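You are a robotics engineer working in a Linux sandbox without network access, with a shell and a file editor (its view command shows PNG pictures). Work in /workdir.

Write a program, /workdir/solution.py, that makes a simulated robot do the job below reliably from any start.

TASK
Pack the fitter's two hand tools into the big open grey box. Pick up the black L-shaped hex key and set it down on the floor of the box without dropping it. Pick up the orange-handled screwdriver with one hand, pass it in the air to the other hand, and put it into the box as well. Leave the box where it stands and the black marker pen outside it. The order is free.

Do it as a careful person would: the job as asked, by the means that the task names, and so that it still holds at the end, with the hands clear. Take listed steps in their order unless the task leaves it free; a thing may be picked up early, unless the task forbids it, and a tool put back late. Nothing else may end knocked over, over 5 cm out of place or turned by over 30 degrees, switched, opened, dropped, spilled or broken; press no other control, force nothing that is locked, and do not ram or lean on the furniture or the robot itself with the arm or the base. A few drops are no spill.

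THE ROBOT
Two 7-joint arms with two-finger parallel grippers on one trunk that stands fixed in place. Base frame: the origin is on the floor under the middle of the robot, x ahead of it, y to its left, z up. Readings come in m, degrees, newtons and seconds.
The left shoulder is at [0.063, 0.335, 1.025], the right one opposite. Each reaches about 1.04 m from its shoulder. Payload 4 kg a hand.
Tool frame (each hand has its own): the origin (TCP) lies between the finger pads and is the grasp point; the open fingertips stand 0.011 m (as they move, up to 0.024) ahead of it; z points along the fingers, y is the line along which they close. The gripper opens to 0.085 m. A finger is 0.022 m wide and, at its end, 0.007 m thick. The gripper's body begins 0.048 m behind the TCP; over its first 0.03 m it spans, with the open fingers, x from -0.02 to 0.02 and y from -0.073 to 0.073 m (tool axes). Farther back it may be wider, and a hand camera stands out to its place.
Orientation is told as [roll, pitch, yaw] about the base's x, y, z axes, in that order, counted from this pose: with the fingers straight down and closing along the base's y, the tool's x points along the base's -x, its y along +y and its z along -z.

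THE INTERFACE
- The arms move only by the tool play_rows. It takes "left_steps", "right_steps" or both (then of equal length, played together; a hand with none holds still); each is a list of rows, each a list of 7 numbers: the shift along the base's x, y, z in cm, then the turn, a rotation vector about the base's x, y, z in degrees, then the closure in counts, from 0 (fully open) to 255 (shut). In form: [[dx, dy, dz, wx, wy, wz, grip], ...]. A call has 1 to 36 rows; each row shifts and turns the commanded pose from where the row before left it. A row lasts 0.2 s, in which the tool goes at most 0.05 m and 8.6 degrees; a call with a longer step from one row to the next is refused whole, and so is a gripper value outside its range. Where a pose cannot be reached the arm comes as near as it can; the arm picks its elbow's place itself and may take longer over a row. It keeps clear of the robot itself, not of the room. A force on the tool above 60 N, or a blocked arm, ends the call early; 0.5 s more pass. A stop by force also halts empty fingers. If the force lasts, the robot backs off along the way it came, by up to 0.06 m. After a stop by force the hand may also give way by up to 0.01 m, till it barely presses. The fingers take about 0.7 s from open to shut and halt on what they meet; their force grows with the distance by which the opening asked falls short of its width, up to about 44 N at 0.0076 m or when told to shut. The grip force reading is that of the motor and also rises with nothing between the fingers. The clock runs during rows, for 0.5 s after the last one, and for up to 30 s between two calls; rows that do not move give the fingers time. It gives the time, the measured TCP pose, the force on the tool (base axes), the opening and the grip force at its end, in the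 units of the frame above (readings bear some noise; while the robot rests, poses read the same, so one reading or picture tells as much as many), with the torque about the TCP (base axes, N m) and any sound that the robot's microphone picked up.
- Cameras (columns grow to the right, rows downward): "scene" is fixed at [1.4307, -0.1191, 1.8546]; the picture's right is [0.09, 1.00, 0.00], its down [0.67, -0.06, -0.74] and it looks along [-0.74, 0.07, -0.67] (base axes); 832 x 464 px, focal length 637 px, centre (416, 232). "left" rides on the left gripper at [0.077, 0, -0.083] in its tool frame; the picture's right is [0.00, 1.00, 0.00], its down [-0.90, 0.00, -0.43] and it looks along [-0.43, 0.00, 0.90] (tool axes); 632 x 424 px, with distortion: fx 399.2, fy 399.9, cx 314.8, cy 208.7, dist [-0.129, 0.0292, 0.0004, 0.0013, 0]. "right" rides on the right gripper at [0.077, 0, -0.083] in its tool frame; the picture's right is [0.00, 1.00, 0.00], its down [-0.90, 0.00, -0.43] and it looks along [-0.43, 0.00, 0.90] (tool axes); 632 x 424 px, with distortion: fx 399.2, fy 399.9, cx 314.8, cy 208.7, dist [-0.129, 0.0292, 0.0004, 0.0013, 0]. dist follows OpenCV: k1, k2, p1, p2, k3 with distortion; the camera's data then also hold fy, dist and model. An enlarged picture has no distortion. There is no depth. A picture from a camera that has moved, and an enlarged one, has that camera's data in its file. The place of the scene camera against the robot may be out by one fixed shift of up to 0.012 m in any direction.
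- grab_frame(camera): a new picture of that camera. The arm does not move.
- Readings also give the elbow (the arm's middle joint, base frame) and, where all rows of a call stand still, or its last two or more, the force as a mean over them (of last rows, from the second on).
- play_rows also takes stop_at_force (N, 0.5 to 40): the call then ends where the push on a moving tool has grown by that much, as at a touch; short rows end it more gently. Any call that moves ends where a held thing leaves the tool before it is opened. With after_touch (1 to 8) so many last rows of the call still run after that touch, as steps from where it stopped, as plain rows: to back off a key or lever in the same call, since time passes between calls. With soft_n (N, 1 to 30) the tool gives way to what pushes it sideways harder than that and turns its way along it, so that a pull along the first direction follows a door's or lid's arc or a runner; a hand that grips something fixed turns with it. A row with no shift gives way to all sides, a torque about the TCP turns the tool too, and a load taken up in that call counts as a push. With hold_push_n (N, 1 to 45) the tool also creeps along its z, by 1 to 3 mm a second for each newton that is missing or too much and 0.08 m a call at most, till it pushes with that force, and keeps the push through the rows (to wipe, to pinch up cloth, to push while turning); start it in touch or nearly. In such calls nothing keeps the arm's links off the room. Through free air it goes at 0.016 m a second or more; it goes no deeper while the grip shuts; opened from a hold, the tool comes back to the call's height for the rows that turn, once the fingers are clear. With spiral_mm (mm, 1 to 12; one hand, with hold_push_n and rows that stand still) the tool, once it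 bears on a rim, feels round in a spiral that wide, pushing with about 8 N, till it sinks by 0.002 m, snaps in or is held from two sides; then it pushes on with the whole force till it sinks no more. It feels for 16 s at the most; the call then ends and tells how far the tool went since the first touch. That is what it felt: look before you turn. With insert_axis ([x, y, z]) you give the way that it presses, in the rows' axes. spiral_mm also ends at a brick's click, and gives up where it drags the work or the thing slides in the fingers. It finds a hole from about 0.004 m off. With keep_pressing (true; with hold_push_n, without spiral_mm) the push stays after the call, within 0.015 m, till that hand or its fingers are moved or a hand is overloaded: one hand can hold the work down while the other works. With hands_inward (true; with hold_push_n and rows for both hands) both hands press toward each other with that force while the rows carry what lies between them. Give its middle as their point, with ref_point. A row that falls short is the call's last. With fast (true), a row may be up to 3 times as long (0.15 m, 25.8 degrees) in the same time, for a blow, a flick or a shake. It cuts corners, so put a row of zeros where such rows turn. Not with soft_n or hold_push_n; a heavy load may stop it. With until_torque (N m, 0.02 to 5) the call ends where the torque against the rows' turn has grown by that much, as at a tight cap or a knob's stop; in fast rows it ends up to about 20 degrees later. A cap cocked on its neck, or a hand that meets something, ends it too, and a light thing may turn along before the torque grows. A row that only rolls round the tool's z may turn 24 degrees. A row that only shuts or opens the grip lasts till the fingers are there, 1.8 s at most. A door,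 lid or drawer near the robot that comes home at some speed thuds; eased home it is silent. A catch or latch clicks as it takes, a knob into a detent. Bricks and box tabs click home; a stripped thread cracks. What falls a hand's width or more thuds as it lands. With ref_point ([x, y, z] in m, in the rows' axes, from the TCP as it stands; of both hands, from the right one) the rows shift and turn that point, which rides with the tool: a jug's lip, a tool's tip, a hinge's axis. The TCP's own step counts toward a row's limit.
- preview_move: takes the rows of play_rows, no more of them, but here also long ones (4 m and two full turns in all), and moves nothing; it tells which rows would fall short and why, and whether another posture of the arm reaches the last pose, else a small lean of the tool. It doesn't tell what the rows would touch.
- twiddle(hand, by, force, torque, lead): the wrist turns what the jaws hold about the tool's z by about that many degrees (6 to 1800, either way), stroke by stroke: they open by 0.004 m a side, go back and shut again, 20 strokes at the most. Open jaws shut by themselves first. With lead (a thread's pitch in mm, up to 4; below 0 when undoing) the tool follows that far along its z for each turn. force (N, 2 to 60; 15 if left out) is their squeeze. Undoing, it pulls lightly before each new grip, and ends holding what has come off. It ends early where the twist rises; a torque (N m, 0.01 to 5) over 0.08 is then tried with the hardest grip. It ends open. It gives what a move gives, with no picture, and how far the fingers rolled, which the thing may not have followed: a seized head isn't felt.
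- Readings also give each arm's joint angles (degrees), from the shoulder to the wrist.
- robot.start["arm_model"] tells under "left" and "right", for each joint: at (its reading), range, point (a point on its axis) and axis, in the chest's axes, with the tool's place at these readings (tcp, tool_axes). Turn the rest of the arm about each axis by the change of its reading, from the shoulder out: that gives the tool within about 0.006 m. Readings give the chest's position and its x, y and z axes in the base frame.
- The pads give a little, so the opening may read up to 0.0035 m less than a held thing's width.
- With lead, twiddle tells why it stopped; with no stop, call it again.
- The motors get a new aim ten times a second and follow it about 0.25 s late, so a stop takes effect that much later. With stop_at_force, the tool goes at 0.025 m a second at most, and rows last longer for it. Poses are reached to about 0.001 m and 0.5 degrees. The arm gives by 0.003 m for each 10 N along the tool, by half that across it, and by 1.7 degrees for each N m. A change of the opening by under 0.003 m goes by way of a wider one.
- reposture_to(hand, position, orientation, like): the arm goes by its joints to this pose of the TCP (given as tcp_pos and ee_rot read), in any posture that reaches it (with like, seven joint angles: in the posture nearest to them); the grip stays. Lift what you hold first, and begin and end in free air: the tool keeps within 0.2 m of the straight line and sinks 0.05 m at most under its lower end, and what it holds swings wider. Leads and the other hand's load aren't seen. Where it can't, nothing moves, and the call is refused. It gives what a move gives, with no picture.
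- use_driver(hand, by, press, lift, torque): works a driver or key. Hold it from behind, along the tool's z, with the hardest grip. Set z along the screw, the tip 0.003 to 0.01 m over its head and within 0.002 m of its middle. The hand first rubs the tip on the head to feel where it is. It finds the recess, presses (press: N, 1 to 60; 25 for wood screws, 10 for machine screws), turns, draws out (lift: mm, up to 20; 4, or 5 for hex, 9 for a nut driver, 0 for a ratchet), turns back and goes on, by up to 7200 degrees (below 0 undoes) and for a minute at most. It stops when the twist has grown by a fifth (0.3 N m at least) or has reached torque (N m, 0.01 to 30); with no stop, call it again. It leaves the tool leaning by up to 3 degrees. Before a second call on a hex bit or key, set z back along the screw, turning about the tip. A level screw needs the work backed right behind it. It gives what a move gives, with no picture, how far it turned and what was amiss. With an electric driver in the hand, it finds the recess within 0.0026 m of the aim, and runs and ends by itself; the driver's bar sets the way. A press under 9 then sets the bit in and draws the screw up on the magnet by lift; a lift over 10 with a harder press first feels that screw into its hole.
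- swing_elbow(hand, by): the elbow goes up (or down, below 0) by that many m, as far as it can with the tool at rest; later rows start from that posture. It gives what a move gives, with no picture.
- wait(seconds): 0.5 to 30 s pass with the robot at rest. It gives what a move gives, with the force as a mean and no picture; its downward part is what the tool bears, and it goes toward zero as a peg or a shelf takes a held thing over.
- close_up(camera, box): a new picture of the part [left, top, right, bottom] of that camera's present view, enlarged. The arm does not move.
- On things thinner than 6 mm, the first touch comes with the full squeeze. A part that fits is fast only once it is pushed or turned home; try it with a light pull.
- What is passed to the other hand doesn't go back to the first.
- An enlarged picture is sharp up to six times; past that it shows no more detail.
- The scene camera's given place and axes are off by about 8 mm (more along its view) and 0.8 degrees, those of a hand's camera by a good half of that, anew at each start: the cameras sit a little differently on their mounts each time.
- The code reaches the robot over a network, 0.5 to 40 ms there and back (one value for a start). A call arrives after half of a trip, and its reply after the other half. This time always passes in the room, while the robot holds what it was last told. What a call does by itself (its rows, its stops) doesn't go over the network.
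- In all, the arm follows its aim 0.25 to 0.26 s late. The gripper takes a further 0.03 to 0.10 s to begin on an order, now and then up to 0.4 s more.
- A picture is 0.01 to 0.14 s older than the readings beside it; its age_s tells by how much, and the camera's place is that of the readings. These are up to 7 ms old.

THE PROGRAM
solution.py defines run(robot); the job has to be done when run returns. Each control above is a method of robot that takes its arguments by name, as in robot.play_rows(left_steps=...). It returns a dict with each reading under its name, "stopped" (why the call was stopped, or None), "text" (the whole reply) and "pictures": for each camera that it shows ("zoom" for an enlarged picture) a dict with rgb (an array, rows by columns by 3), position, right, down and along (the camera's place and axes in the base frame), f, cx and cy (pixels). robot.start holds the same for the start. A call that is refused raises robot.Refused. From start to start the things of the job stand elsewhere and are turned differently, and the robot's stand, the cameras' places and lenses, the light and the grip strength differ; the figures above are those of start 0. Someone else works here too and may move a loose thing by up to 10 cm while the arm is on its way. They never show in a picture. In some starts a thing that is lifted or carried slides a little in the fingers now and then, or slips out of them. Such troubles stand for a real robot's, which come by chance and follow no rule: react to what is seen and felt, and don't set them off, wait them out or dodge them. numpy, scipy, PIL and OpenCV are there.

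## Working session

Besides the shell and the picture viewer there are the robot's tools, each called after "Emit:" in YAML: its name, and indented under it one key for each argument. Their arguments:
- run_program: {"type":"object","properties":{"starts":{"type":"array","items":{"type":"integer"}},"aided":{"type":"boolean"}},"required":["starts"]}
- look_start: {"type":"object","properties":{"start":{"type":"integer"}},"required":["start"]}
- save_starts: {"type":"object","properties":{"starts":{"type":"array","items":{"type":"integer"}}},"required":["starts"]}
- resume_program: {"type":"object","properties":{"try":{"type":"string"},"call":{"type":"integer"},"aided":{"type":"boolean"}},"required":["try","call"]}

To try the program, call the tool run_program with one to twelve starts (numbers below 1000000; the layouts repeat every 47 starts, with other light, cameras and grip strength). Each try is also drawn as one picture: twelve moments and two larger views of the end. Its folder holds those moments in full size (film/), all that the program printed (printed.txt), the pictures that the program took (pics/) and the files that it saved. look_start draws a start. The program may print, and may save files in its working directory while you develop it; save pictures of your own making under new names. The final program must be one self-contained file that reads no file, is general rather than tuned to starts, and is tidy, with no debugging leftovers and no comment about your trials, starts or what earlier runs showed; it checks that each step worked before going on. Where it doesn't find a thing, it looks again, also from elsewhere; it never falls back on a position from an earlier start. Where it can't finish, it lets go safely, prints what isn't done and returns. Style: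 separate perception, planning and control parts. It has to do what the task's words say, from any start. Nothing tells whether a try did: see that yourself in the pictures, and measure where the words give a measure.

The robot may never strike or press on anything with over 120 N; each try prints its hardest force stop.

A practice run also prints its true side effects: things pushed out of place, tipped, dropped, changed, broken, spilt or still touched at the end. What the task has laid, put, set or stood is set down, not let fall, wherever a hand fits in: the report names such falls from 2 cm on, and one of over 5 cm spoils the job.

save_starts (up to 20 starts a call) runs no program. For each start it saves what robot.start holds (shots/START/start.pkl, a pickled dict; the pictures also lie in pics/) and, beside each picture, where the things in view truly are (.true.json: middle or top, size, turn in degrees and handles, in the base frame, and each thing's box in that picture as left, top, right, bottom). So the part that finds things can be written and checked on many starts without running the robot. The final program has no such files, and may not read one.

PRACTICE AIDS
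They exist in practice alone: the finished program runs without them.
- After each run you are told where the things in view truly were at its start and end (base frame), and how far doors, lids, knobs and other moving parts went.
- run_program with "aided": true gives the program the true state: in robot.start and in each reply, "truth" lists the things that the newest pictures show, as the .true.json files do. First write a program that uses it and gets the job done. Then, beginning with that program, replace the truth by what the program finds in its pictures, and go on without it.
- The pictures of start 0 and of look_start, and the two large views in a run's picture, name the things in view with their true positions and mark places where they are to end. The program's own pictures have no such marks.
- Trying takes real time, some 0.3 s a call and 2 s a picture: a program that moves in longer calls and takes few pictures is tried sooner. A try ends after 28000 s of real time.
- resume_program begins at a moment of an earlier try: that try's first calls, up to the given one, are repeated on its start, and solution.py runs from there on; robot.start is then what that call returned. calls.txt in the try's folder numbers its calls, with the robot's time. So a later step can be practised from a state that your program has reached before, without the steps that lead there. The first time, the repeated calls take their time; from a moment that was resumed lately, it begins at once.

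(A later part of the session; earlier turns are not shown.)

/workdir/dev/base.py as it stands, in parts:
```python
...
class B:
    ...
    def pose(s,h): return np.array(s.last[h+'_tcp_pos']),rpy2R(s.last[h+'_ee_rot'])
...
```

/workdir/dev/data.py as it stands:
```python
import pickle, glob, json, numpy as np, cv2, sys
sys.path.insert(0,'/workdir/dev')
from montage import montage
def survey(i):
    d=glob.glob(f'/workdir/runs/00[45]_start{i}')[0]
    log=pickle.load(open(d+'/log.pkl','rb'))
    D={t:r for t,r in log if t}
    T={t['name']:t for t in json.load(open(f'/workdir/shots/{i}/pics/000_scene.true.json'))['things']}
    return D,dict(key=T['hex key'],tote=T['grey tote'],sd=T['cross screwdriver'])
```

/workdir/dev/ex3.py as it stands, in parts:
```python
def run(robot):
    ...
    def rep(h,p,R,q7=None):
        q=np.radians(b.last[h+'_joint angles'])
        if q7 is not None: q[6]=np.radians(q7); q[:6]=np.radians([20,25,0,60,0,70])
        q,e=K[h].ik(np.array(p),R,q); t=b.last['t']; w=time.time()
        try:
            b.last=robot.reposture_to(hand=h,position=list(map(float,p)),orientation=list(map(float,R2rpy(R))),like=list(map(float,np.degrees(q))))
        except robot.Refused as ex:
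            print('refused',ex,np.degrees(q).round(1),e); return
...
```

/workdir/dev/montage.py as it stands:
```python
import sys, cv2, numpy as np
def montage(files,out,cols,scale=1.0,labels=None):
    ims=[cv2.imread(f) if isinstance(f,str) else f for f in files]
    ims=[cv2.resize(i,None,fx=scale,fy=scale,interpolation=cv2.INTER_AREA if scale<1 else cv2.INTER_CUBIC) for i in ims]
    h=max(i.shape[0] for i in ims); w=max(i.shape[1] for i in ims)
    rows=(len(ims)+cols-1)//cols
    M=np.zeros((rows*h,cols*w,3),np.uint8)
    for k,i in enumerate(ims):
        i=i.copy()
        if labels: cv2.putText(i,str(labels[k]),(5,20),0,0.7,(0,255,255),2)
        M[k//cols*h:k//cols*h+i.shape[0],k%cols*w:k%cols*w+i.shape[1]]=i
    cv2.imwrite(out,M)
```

View /workdir/dev/a.png

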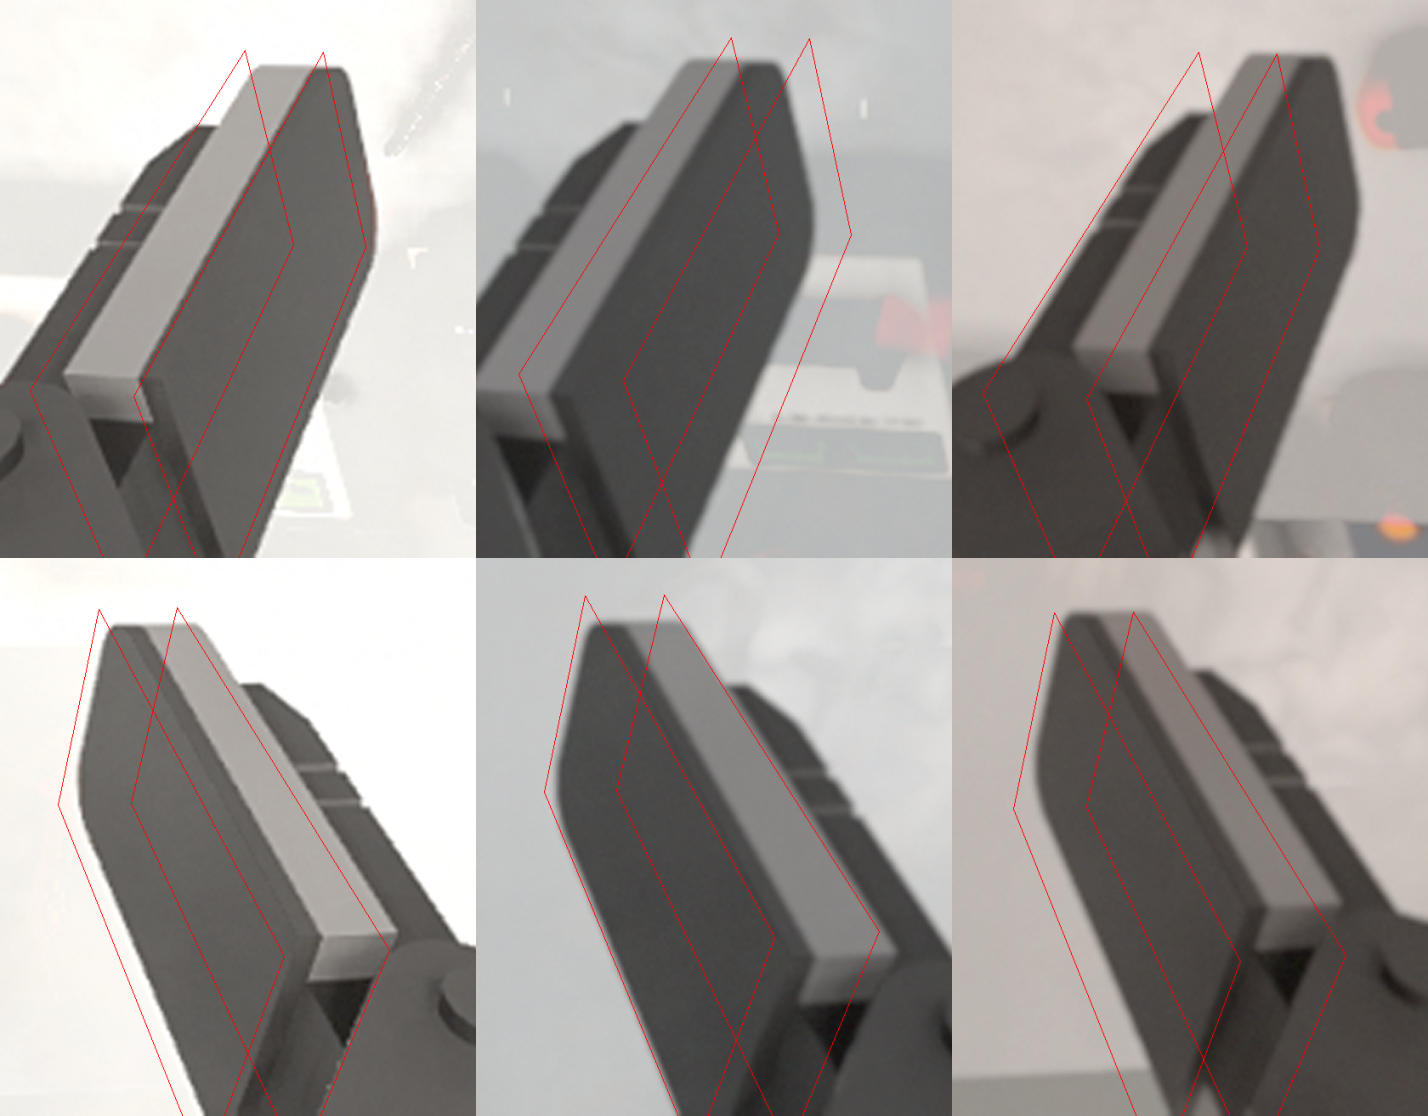

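```bash
cd /workdir; cat > src/00_head.py <<'E'
"""Packs the hex key and the screwdriver into the grey box with a two-armed robot.

Parts: shapes and small geometry helpers, perception, planning, control, and the job itself.
Lengths are in metres and angles in radians unless a name or comment says otherwise.
"""
from dataclasses import dataclass, field
from functools import lru_cache
from itertools import product

import cv2
import numpy as np
from scipy import ndimage, optimize
from scipy.spatial import cKDTree
from scipy.spatial.transform import Rotation

E
cat > src/10_shapes.py <<'E'
# =====================================================================================
# Shapes and geometry
# =====================================================================================

HANDS = ("left", "right")
UP = np.array([0.0, 0.0, 1.0])
TOOL_DOWN = np.diag([-1.0, 1.0, -1.0])  # tool axes at roll = pitch = yaw = 0

BENCH_Z = 0.800                          # the bench top; each pick feels for it anew
CLUTTER_HEIGHT = 0.104                   # the tallest of the instruments near the tools

BOX_HEIGHT = 0.180
BOX_FLOOR_Z = BENCH_Z + 0.005
BOX_RIM_Z = BENCH_Z + BOX_HEIGHT
BOX_RIM_OUT = np.array([0.200, 0.150])   # half sizes
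BOX_RIM_IN = np.array([0.188, 0.138])
BOX_FLOOR = np.array([0.178, 0.128])

FULL_GAP = 0.085
CAMERA_IN_TOOL = np.array([0.077, 0.0, -0.083])
CAMERA_AXES_IN_TOOL = np.array([[0, 1, 0], [-0.9026, 0, -0.4305], [-0.4305, 0, 0.9026]]).T


def unit(v):
    v = np.asarray(v, float)
    return v / np.linalg.norm(v, axis=-1, keepdims=True)


def turn(rotvec):
    return Rotation.from_rotvec(rotvec).as_matrix()


def heading(angle):
    return np.array([np.cos(angle), np.sin(angle), 0.0])


@dataclass(frozen=True, eq=False)
class Pose:
    """A frame: its origin p and its axes, the columns of R."""
    p: np.ndarray
    R: np.ndarray

    @staticmethod
    def flat(x, y, z, yaw):
        return Pose(np.array([x, y, z]), turn(yaw * UP))

    @property
    def yaw(self):
        return np.arctan2(self.R[1, 0], self.R[0, 0])

    def __matmul__(self, other):
        return Pose(self.out(other.p), self.R @ other.R)

    def inverse(self):
        return Pose(-self.p @ self.R, self.R.T)

    def out(self, points):
        return np.asarray(points) @ self.R.T + self.p

    def into(self, points):
        return (np.asarray(points) - self.p) @ self.R

    def shifted(self, by):
        return Pose(self.p + by, self.R)

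    def nudged(self, delta):
        """Moved by a shift and a rotation vector in its own axes."""
        return self @ Pose(np.asarray(delta[:3]), turn(delta[3:]))

    def way_to(self, other):
        """The shift and the rotation vector, in the outer axes, that lead to the other pose."""
        return other.p - self.p, Rotation.from_matrix(other.R @ self.R.T).as_rotvec()


def tip_reach(gap):
    """How far the fingertips stand ahead of the TCP; the fingers swing on parallel links."""
    return np.sqrt(0.058 ** 2 - (gap / 2 - 0.0045) ** 2) - 0.0333


def hand_blocks(gap):
    """The gripper as boxes (low corner, high corner) in the tool frame; the pads come first."""
    half, tip = gap / 2, tip_reach(gap)
    knuckle = np.array([np.interp(gap, [0, 0.042, 0.085], v)
                        for v in ([0.056, 0.0615, 0.0635], [-0.064, -0.076, -0.089])])
    finger = [((-0.011, half, tip - 0.038), (0.011, half + 0.007, tip)),
              ((-0.007, half, tip - 0.045), (0.007, half + 0.014, tip - 0.006))]
    for start, end, width in (((half + 0.027, tip - 0.051), knuckle, 0.013),
                              ((half + 0.009, tip - 0.045), (0.013, -0.078), 0.018),
                              (knuckle, (0.035, -0.085), 0.008)):
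        for y, z in np.linspace(start, end, 6):
            finger.append(((-width, y - 0.006, z - 0.006), (width, y + 0.006, z + 0.006)))
    blocks = []
    for low, high in finger:
        blocks += [(low, high), ((low[0], -high[1], low[2]), (high[0], -low[1], high[2]))]
    blocks += [((-0.018, -0.025, -0.065), (0.018, 0.025, -0.048)),    # palm
               ((-0.020, -0.043, -0.103), (0.020, 0.043, -0.065)),
               ((-0.054, -0.017, -0.123), (-0.032, 0.017, -0.084)),   # box on the gripper's back
               ((0.037, -0.008, -0.128), (0.065, 0.008, -0.105)),     # camera bracket
               ((0.064, -0.022, -0.119), (0.098, 0.022, -0.084)),     # camera
               ((0.030, -0.046, -0.169), (0.077, 0.046, -0.137))]     # housing on the wrist
    return np.array(blocks)


def block_corners(block):
    return np.array(list(product(*np.transpose(block))))


E
cat > src/20_view.py <<'E'
# =====================================================================================
# Perception
# =====================================================================================

class View:
    """One picture with its camera; `mount` corrects the camera's given place and axes."""

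    def __init__(self, picture, camera, mount=np.zeros(6), tool=None, gap=FULL_GAP):
        self.picture, self.camera, self.tool, self.gap = picture, camera, tool, gap
        self.rgb = np.asarray(picture["rgb"], np.float32)
        self.grey = self.rgb.mean(axis=2)
        axes = Rotation.from_matrix(np.transpose([picture[k] for k in ("right", "down", "along")]))
        self.given = Pose(np.asarray(picture["position"], float), axes.as_matrix())
        self.focal = np.array([picture["f"], picture.get("fy") or picture["f"]])
        self.centre = np.array([picture["cx"], picture["cy"]])
        self.dist = np.zeros(5) if picture.get("dist") is None else np.asarray(picture["dist"], float)
        self.set_mount(mount)

    def set_mount(self, mount):
        self.pose = self.given.nudged(mount)
        self.open = np.ones(self.grey.shape, np.uint8)
        if self.tool is not None:
            for block in hand_blocks(self.gap)[:-4]:
                self.hide(self.tool.out(block_corners(block)))

    def hide(self, points, border=9):
        """Marks the part of the picture that the hull of these points covers as not to be used."""
        local = self.pose.into(points)
        if local[:, 2].min() > 0.005:
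            hull = cv2.convexHull(np.round(self.project(points)).astype(np.int32))
            cv2.fillConvexPoly(self.open, hull, 0)
            cv2.polylines(self.open, [hull], True, 0, border)

    def project(self, points, pose=None):
        local = (pose or self.pose).into(points)
        x, y = np.moveaxis(local[..., :2] / np.maximum(local[..., 2:], 1e-4), -1, 0)
        k1, k2, p1, p2, k3 = self.dist
        x, y = np.clip(x, -4, 4), np.clip(y, -4, 4)
        r2 = np.minimum(x * x + y * y, 1.6)
        radial = 1 + r2 * (k1 + r2 * (k2 + r2 * k3))
        bent = np.stack([x * radial + 2 * p1 * x * y + p2 * (r2 + 2 * x * x),
                         y * radial + 2 * p2 * x * y + p1 * (r2 + 2 * y * y)], -1)
        return np.where(local[..., 2:] > 1e-4, bent * self.focal + self.centre, -1e4)

    def rays(self, pixels):
        flat = ((np.asarray(pixels, float) - self.centre) / self.focal).reshape(-1, 1, 2)
        straight = cv2.undistortPoints(flat, np.eye(3), self.dist)[:, 0]
        return unit(np.c_[straight, np.ones(len(straight))]) @ self.pose.R.T

    def on_plane(self, pixels, point, normal=UP):
        rays = self.rays(pixels)
        return self.pose.p + rays * ((point - self.pose.p) @ normal / (rays @ normal))[:, None]

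    @staticmethod
    def read(image, pixels, outside=None):
        """The image at these pixels; beyond its border the nearest value, or `outside`."""
        shape = pixels.shape[:-1]
        grid = pixels.astype(np.float32).reshape(-1, shape[-1], 2)
        border = cv2.BORDER_REPLICATE if outside is None else cv2.BORDER_CONSTANT
        values = cv2.remap(image, grid, None, cv2.INTER_LINEAR, borderMode=border, borderValue=outside or 0)
        return values.reshape(shape + image.shape[2:])

    def sees(self, pixels):
        return self.read(self.open * np.uint8(255), pixels, 0) == 255


class Grid:
    """A level raster over the bench; rows run along x and columns along y."""

    def __init__(self, low, high, step):
        self.low, self.step = np.asarray(low, float)[:2], step
        self.shape = tuple(np.ceil((np.asarray(high)[:2] - self.low) / step).astype(int) + 1)

    def points(self, z):
        xy = np.moveaxis(np.indices(self.shape), 0, -1) * self.step + self.low
        return np.dstack([xy, np.full(self.shape, z)])

    def place(self, cell):
        return self.low + np.asarray(cell) * self.step

    def cell(self, xy):
        return (np.asarray(xy)[..., :2] - self.low) / self.step


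def find_edges(view, image, pixels, normals, signs, reach):
    """Searches along each normal for the strongest step in brightness.

    A sign of 1 asks for a step up, -1 for a step down and 0 for either.
    Returns the pixels of the steps and their strengths, which are zero where none is seen.
    """
    steps = np.arange(-reach, reach + 0.01, 0.25)
    lines = pixels[:, None] + steps[:, None] * normals[:, None]
    slope = ndimage.gaussian_filter1d(view.read(image, lines), 3.0, axis=1, order=1, mode="nearest") * 4
    slope = np.where(signs[:, None] == 0, np.abs(slope), slope * signs[:, None])
    best = np.argmax(slope * (1 - 0.5 * (steps / reach) ** 2), axis=1)
    rows = np.arange(len(pixels))
    for _ in range(4):
        around = np.clip(best[:, None] + [-1, 0, 1], 0, len(steps) - 1)
        best = around[rows, np.argmax(slope[rows[:, None], around], axis=1)]
    found = lines[rows, best]
    inside = np.all((found > 2) & (found < np.array(image.shape[::-1]) - 3), axis=1)
    return found, slope[rows, best] * (inside & (best > 0) & (best < len(steps) - 1))


def outline_normals(view, points, tangents, outward, pose=None):
    """The pixels of points on an outline and the unit normals there, pointing outward."""
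    pixels = view.project(points, pose)
    along = unit(view.project(points + 1e-4 * tangents, pose) - pixels + 1e-9)
    normals = np.c_[along[:, 1], -along[:, 0]]
    side = np.sum(normals * (view.project(points + 1e-4 * outward, pose) - pixels), axis=1)
    return pixels, normals * np.where(side < 0, -1, 1)[:, None]


PAD = dict(tip=0.0, far=-0.011, y=0.0, top=0.0, near=0.011, out=0.007)


def pad_outline(gap, PAD=PAD):
    """The edges of the two pads that the hand's camera sees against the background."""
    half, tip = gap / 2 + PAD['y'], tip_reach(gap) + PAD['tip']
    edges = [((0.007, half, tip), (-0.007, half, tip), (0, -1, 0), 12),
             ((PAD['far'], half, tip - 0.005), (PAD['far'], half, tip - 0.028), (0, -1, 0), 16),
             ((0.010, half + 0.001, tip - 0.001 + PAD['top']), (0.010, half + 0.006, tip - 0.001 + PAD['top']), (0, 0, 1), 10),
             ((0.011, half + PAD['out'], tip - 0.004), (0.011, half + PAD['out'], tip - 0.007), (0, 1, 0), 4)]
    rows = [np.array([point, unit(np.subtract(b, a)), outward]) * (1, side, 1)
            for a, b, outward, count in edges for point in np.linspace(a, b, count) for side in (-1, 1)]
    return np.swapaxes(rows, 0, 1)


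def calibrate_mount(views, PAD=PAD):
    """Finds how a hand's camera really sits, from where its open fingers appear in its pictures.

    The brightest value of each pixel over the views leaves the dark fingers on a light ground.
    Returns the correction of the camera's pose, or None if the fingers' edges aren't clear.
    """
    view = views[0]
    image = np.max([v.grey for v in views], axis=0)
    points, tangents, outward = pad_outline(view.gap, PAD)
    points, tangents, outward = view.tool.out(points), tangents @ view.tool.R.T, outward @ view.tool.R.T
    spread = np.array([0.003] * 3 + [0.005] * 3)

    def contrast(shift):
        pixels, normals = outline_normals(view, points, tangents, outward, view.given.shifted(view.given.R @ shift))
        outer, inner = (view.read(image, pixels + 3 * side * normals) for side in (1, -1))
        return np.mean((outer - inner) / (outer + inner + 10))

    trials = np.arange(-0.009, 0.0091, 0.001)
    mount = np.r_[max(product(trials, trials, trials[1::2]), key=contrast), 0, 0, 0]
    for reach in (7, 4, 3):
        pixels, normals = outline_normals(view, points, tangents, outward, view.given.nudged(mount))
        found, strength = find_edges(view, image, pixels, normals, np.ones(len(pixels)), reach)
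        clear = strength > 4

        def misfit(scaled):
            off = view.project(points, view.given.nudged(scaled * spread)) - found
            return np.r_[np.sum(off * normals, axis=1) * clear, scaled]

        fit = optimize.least_squares(misfit, mount / spread, loss="soft_l1")
        mount = fit.x * spread
    agree = clear & (np.abs(fit.fun[:-6]) < 1.0)
    calibrate_mount.res = fit.fun[:-6]
    return mount if agree.mean() > 0.6 else None


E
cat > dev/lib.py <<'E'
import glob
exec(open('/workdir/dev/data.py').read())
for f in sorted(glob.glob('/workdir/src/*.py')): exec(compile(open(f).read(),f,'exec'))
np.set_printoptions(precision=3,suppress=True,linewidth=170)
def rpose(r,h): return Pose(np.array(r[h+'_tcp_pos']),Rotation.from_euler('xyz',r[h+'_ee_rot'],degrees=True).as_matrix()@TOOL_DOWN)
def mkview(r,cam,mount=np.zeros(6)):
    if cam=='scene': return View(r['pictures'][cam],cam)
    return View(r['pictures'][cam],cam,mount,rpose(r,cam),r[cam+'_finger_gap'])
E
cat > dev/t_cal.py <<'E'
exec(open('/workdir/dev/lib.py').read())
import time
M=[];Rs=[]
for i in range(20):
    D,T=survey(i)
    for h,ks in (('right',('start','a','b','c','d')),('left',('start','tote'))):
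        t=time.time(); m=calibrate_mount([mkview(D[k],h) for k in ks]); r=calibrate_mount.res
        if i<6 or m is None: print(i,h,None if m is None else m*1000,np.sqrt(np.mean(r**2)).round(2),round(time.time()-t,2))
        if m is not None: M.append(m); Rs.append(r)
print(np.mean(M,0)*1000,np.std(M,0)*1000); print(np.median(Rs,0).reshape(-1,2).T.round(1))
E
python3 dev/t_cal.py
```

```text
0 right [ 0.381  1.498 -2.078 13.128  0.948  0.404] 0.47 2.68
0 left None 1.03 2.93
1 right [ 1.208  4.028  4.102 13.841  2.089 -2.113] 0.57 2.94
1 left [-2.77  -3.427 -7.1    8.252  0.074  0.297] 0.58 2.0
2 right [-3.023  3.895  3.394  8.403  1.117 -1.907] 0.46 1.92
2 left [ 0.064 -1.574  4.743 15.739  1.137 -0.667] 0.51 2.69
3 right [ 1.836  1.759 -1.749 13.652  1.352 -1.446] 0.49 2.9
3 left [-0.88   1.875 -1.337 15.886  3.039  2.174] 0.59 3.0
4 right [  3.932  -3.016  -3.632   7.198  -0.939 -20.042] 0.45 1.95
4 left [ 1.281  0.223 -4.052  2.163  0.279  1.581] 0.68 2.4
5 right [ 5.843 -5.803 -7.048  7.961  2.136  2.069] 0.44 2.18
5 left [ -1.232  -0.641   7.46    7.727  -2.34  -11.269] 0.51 1.89
[ 0.407  1.235 -1.422 10.955  0.514 -1.186] [2.97  3.277 5.021 5.057 1.807 5.258]
[[-0.3 -0.3 -0.3 -0.3 -0.5 -0.5 -0.3 -0.5 -0.5 -0.5 -0.5 -0.   0.7  0.7  0.7  0.7  0.7  0.5  0.5  0.5  0.5  0.5  0.5  0.5  0.5  0.3  0.3  0.3  0.5  0.5  0.5  0.5  0.2
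   0.2  0.1  0.1  0.   0.1  0.5  0.5  0.5  0.5]
 [-0.3 -0.3 -0.3 -0.5 -0.5 -0.5 -0.5 -0.5 -0.5 -0.5 -0.5 -0.2  0.7  0.7  0.7  0.7  0.7  0.7  0.7  0.7  0.5  0.5  0.5  0.5  0.5  0.5  0.5  0.3  0.5  0.5  0.5  0.7  0.3
   0.2  0.2  0.2  0.2  0.2  0.5  0.5  0.5  0.5]]
```

```bash
cd /workdir; python3 - <<'E'
import re
s=open('src/20_view.py').read()
a=s.index("PAD = dict"); b=s.index("def calibrate_mount")
s=s[:a]+'''PAD = np.zeros(6)


def pad_outline(gap, PAD=PAD):
    """The edges of the two pads that the hand's camera sees against the background."""
    corner = np.array([0, gap / 2, tip_reach(gap)])
    edges = [((0.007, PAD[0], 0), (-0.007, PAD[1], 0), (0, -1, 0), 12),
             ((-0.011, PAD[2], -0.005), (-0.011, PAD[3], -0.028), (0, -1, 0), 16),
             ((0.010, 0.001, -0.001 + PAD[4]), (0.010, 0.0055, -0.001 + PAD[4]), (0, 0, 1), 10),
             ((0.011, 0.007 + PAD[5], -0.004), (0.011, 0.007 + PAD[5], -0.007), (0, 1, 0), 4)]
    rows = [np.array([corner + point, unit(np.subtract(b, a)), outward]) * (1, side, 1)
            for a, b, outward, count in edges for point in np.linspace(a, b, count) for side in (-1, 1)]
    return np.swapaxes(rows, 0, 1)


'''+s[b:]
a=s.index("    def contrast(shift):"); b=s.index("    for reach in (7, 4, 3):")
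s=s[:a]+'''    pixels, normals = outline_normals(view, points, tangents, outward, view.given)
    trials = np.arange(-0.012, 0.0121, 0.0008)
    shifts = np.array(list(product(trials, trials, np.arange(-0.014, 0.0141, 0.002))))
    moved = view.project(points - (shifts @ view.given.R.T)[:, None], view.given)
    outer, inner = (view.read(image, moved + 3 * side * normals) for side in (1, -1))
    mount = np.r_[shifts[np.argmax(np.mean((outer - inner) / (outer + inner + 10), axis=1))], 0, 0, 0]
'''+s[b:]
s=s.replace("    calibrate_mount.res = fit.fun[:-6]\n","    calibrate_mount.res = fit.fun[:-6]; calibrate_mount.dbg = (view, found, normals, agree)\n")
open('src/20_view.py','w').write(s)
E
cat > dev/t_cal.py <<'E'
exec(open('/workdir/dev/lib.py').read())
import time
V=[]
for i in range(20):
    D,T=survey(i)
    for h,ks in (('right',('start','a','b','c','d')),('left',('start','tote'))): V.append((i,h,[mkview(D[k],h) for k in ks]))
P=PAD.copy()
for it in range(4):
    M=[];Rs=[];G=[]
    for i,h,vs in V:
        t=time.time(); m=calibrate_mount(vs,P); r=calibrate_mount.res
        if it==3 and (i<4 or m is None or np.sqrt(np.mean(r**2))>0.3): print(i,h,None if m is None else m*1000,np.sqrt(np.mean(r**2)).round(2),round(time.time()-t,2))
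        if m is not None: M.append(m); Rs.append(r); G.append(calibrate_mount.dbg)
    mb=np.mean(M,0); print(it,len(M),P*1000,mb*1000,np.std(M,0)*1000,np.sqrt(np.mean(np.square(Rs))))
    def f(P):
        return np.concatenate([np.sum((v.project(v.tool.out(pad_outline(v.gap,P/1000)[0]),v.given.nudged(m-mb))-fo)*n,1)*ag for m,(v,fo,n,ag) in zip(M,G)])
    P=optimize.least_squares(f,P*1000).x/1000
print(np.mean(Rs,0).reshape(-1,2).T.round(1))
E
python3 dev/t_cal.py
```

```text
0 40 [0. 0. 0. 0. 0. 0.] [ 0.301  1.302 -1.133 11.141  0.603 -1.634] [2.974 3.29  5.67  4.799 1.833 4.98 ] 0.5295676590456576
1 40 [-0.486 -0.43   0.096  0.081  0.206 -0.354] [ 0.27   0.01  -0.005  0.322  0.759 -1.833] [3.004 3.218 5.67  1.341 1.992 4.933] 0.26253771540597304
2 40 [-0.49  -0.415  0.09   0.082  0.177 -0.38 ] [ 0.278 -0.    -0.003  0.065  0.715 -1.793] [3.005 3.218 5.671 1.313 1.957 4.958] 0.2538430376049334
0 right [ 0.421  0.048 -0.895  0.67   0.644  0.334] 0.14 0.73
0 left [-2.203  0.868 14.363 -0.383  4.209  7.253] 0.22 0.41
1 right [ 1.212  2.489  5.301  0.019  2.104 -1.859] 0.21 0.38
1 left [-2.966 -4.494 -6.008  0.625  1.166 -1.389] 0.38 0.41
2 right [-3.149  2.714  4.421 -1.893  2.2   -2.128] 0.2 0.42
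2 left [ 0.    -3.121  6.037  1.361  1.545 -0.925] 0.16 0.41
3 right [ 1.915  0.206 -0.52   0.292  0.67  -1.432] 0.12 0.44
3 left [-0.907  0.262 -0.079  1.978  3.309  2.274] 0.25 0.48
4 left [ 1.262 -0.401 -3.281 -0.436  0.058  1.087] 0.53 0.43
6 left [-1.601 -2.655 -1.781  1.768  1.077  4.807] 0.31 0.46
7 left [ -0.785   4.813 -15.192  -1.232   0.589  -9.432] 0.48 0.73
10 left [-1.083 -5.964  5.442  2.337  1.649 -3.652] 0.41 0.48
12 left [ 3.007  6.6   -7.781  0.233  3.133 -5.806] 0.46 0.59
15 left [ 5.328  0.841  4.511 -2.596 -2.398 -4.753] 0.43 0.84
16 left [ 1.635 -0.201 -2.486 -0.16   3.17  -1.931] 0.34 0.63
3 40 [-0.489 -0.417  0.09   0.083  0.18  -0.384] [ 0.272 -0.004 -0.001  0.03   0.758 -1.812] [3.003 3.215 5.672 1.334 1.969 4.939] 0.25457927570120364
[[ 0.1  0.1  0.1  0.1  0.  -0.  -0.  -0.1 -0.  -0.1 -0.1  0.3  0.1 -0.  -0.   0.   0.  -0.   0.  -0.  -0.  -0.1 -0.  -0.  -0.1 -0.1 -0.  -0.   0.1  0.1  0.2  0.2  0.
  -0.2 -0.2 -0.2 -0.2 -0.2  0.   0.  -0.  -0.1]
 [ 0.   0.  -0.  -0.  -0.  -0.  -0.1 -0.1 -0.1 -0.2 -0.1  0.3  0.   0.   0.   0.   0.   0.1  0.   0.   0.   0.1  0.1  0.   0.   0.   0.1  0.   0.1  0.1  0.3  0.6  0.1
  -0.1 -0.1 -0.1 -0.1 -0.1 -0.   0.1  0.1  0.1]]
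```

```bash
cd /workdir; python3 - <<'E'
s=open('src/20_view.py').read()
a=s.index("PAD = np.zeros"); b=s.index("def calibrate_mount")
s=s[:a]+'''def pad_outline(gap):
    """The edges of the two pads that the hand's camera sees against the background."""
    corner = np.array([0, gap / 2, tip_reach(gap)])
    edges = [((0.007, -0.00049, 0), (-0.006, -0.00042, 0), (0, -1, 0), 12),
             ((-0.011, 0.00009, -0.005), (-0.011, 0.00009, -0.028), (0, -1, 0), 16),
             ((0.010, 0.0015, -0.0008), (0.010, 0.0055, -0.0008), (0, 0, 1), 10),
             ((0.011, 0.0066, -0.004), (0.011, 0.0066, -0.007), (0, 1, 0), 4)]
    rows = [np.array([corner + point, unit(np.subtract(b, a)), outward]) * (1, side, 1)
            for a, b, outward, count in edges for point in np.linspace(a, b, count) for side in (-1, 1)]
    return np.swapaxes(rows, 0, 1)


'''+s[b:]
s=s.replace(", PAD=PAD","").replace("view.gap, PAD","view.gap").replace("    calibrate_mount.res = fit.fun[:-6]; calibrate_mount.dbg = (view, found, normals, agree)\n","")
s=s.replace("np.arange(-0.014, 0.0141, 0.002)","np.arange(-0.02, 0.0201, 0.002)").replace("np.array([0.003] * 3 + [0.005] * 3)","np.array([0.003, 0.003, 0.006, 0.005, 0.005, 0.005])")
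open('src/20_view.py','w').write(s)
E
cat >> dev/lib.py <<'E'
import os
def cal_views(i):
    D,T=survey(i); f=f'/workdir/dev/mount{i}.pkl'
    ks={'right':('start','a','b','c','d'),'left':('start','tote')}
    if not os.path.exists(f): pickle.dump({h:calibrate_mount([mkview(D[k],h) for k in ks[h]]) for h in ks},open(f,'wb'))
    M=pickle.load(open(f,'rb'))
    V={h[0]+k:mkview(D[k],h,M[h]) for h in ks for k in ks[h]}
    V['scene0']=mkview(D['start'],'scene'); V['scene']=mkview(D['scene'],'scene')
    P={k:Pose.flat(*T[k]['centre'][:2],0.8,np.radians(T[k]['yaw'])) for k in T}
    return V,P
E
python3 - <<'E'
exec(open('/workdir/dev/lib.py').read())
def ortho(v,P,z,hx,hy,s,tick):
    u,w=np.meshgrid(np.arange(-hx,hx,1/s),np.arange(hy,-hy,-1/s))
    return v.read(v.rgb,v.project(P.out(np.dstack([u,w,0*u+z]))))[...,::-1]
def grid(im,hx,hy,s,tick):
    im=np.clip(im,0,255).astype(np.uint8).copy(); o=im.copy()
    for a in np.arange(-0.3,0.3,tick):
        x=int(round((a+hx)*s)); y=int(round((hy-a)*s)); col=(0,0,255) if abs(a)<1e-6 else (0,200,0)
        cv2.line(o,(x,0),(x,9999),col,1); cv2.line(o,(0,y),(9999,y),col,1)
        cv2.putText(im,'%d'%round(a*1000),(x+1,im.shape[0]-5),0,.35,(255,0,0),1); cv2.putText(im,'%d'%round(a*1000),(1,y-2),0,.35,(255,0,0),1)
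    return cv2.addWeighted(im,.75,o,.25,0)
K=[];S=[];B=[];F=[]
for i in range(20):
    V,P=cal_views(i)
    near=lambda p:min(('ra','rb','rd'),key=lambda k:np.linalg.norm((V[k].pose.p-p.p)[:2]))
    K.append(ortho(V[near(P['key'])],P['key'],0.0025,.06,.03,7000,0)); S.append(ortho(V[near(P['sd'])],P['sd'],0.015,.11,.03,7000,0))
    if i in (0,1,3,4,6,7,19): B.append(ortho(V['ltote'],P['tote'],0.18,.22,.17,1800,0)); F.append(ortho(V['ltote'],P['tote'],0.005,.22,.17,1800,0))
a=grid(np.mean(K,0),.06,.03,7000,.01); b=grid(np.mean(S,0),.11,.03,7000,.01)
c=grid(np.median(B,0),.22,.17,1800,.02); d=grid(np.median(F,0),.22,.17,1800,.02)
W=1600; pad=lambda x:np.pad(x,((0,0),(0,W-x.shape[1]),(0,0)))
cv2.imwrite('dev/a.png',np.vstack([pad(a),pad(b),pad(np.hstack([c,d]))]))
E
```

```text
(no output)
```

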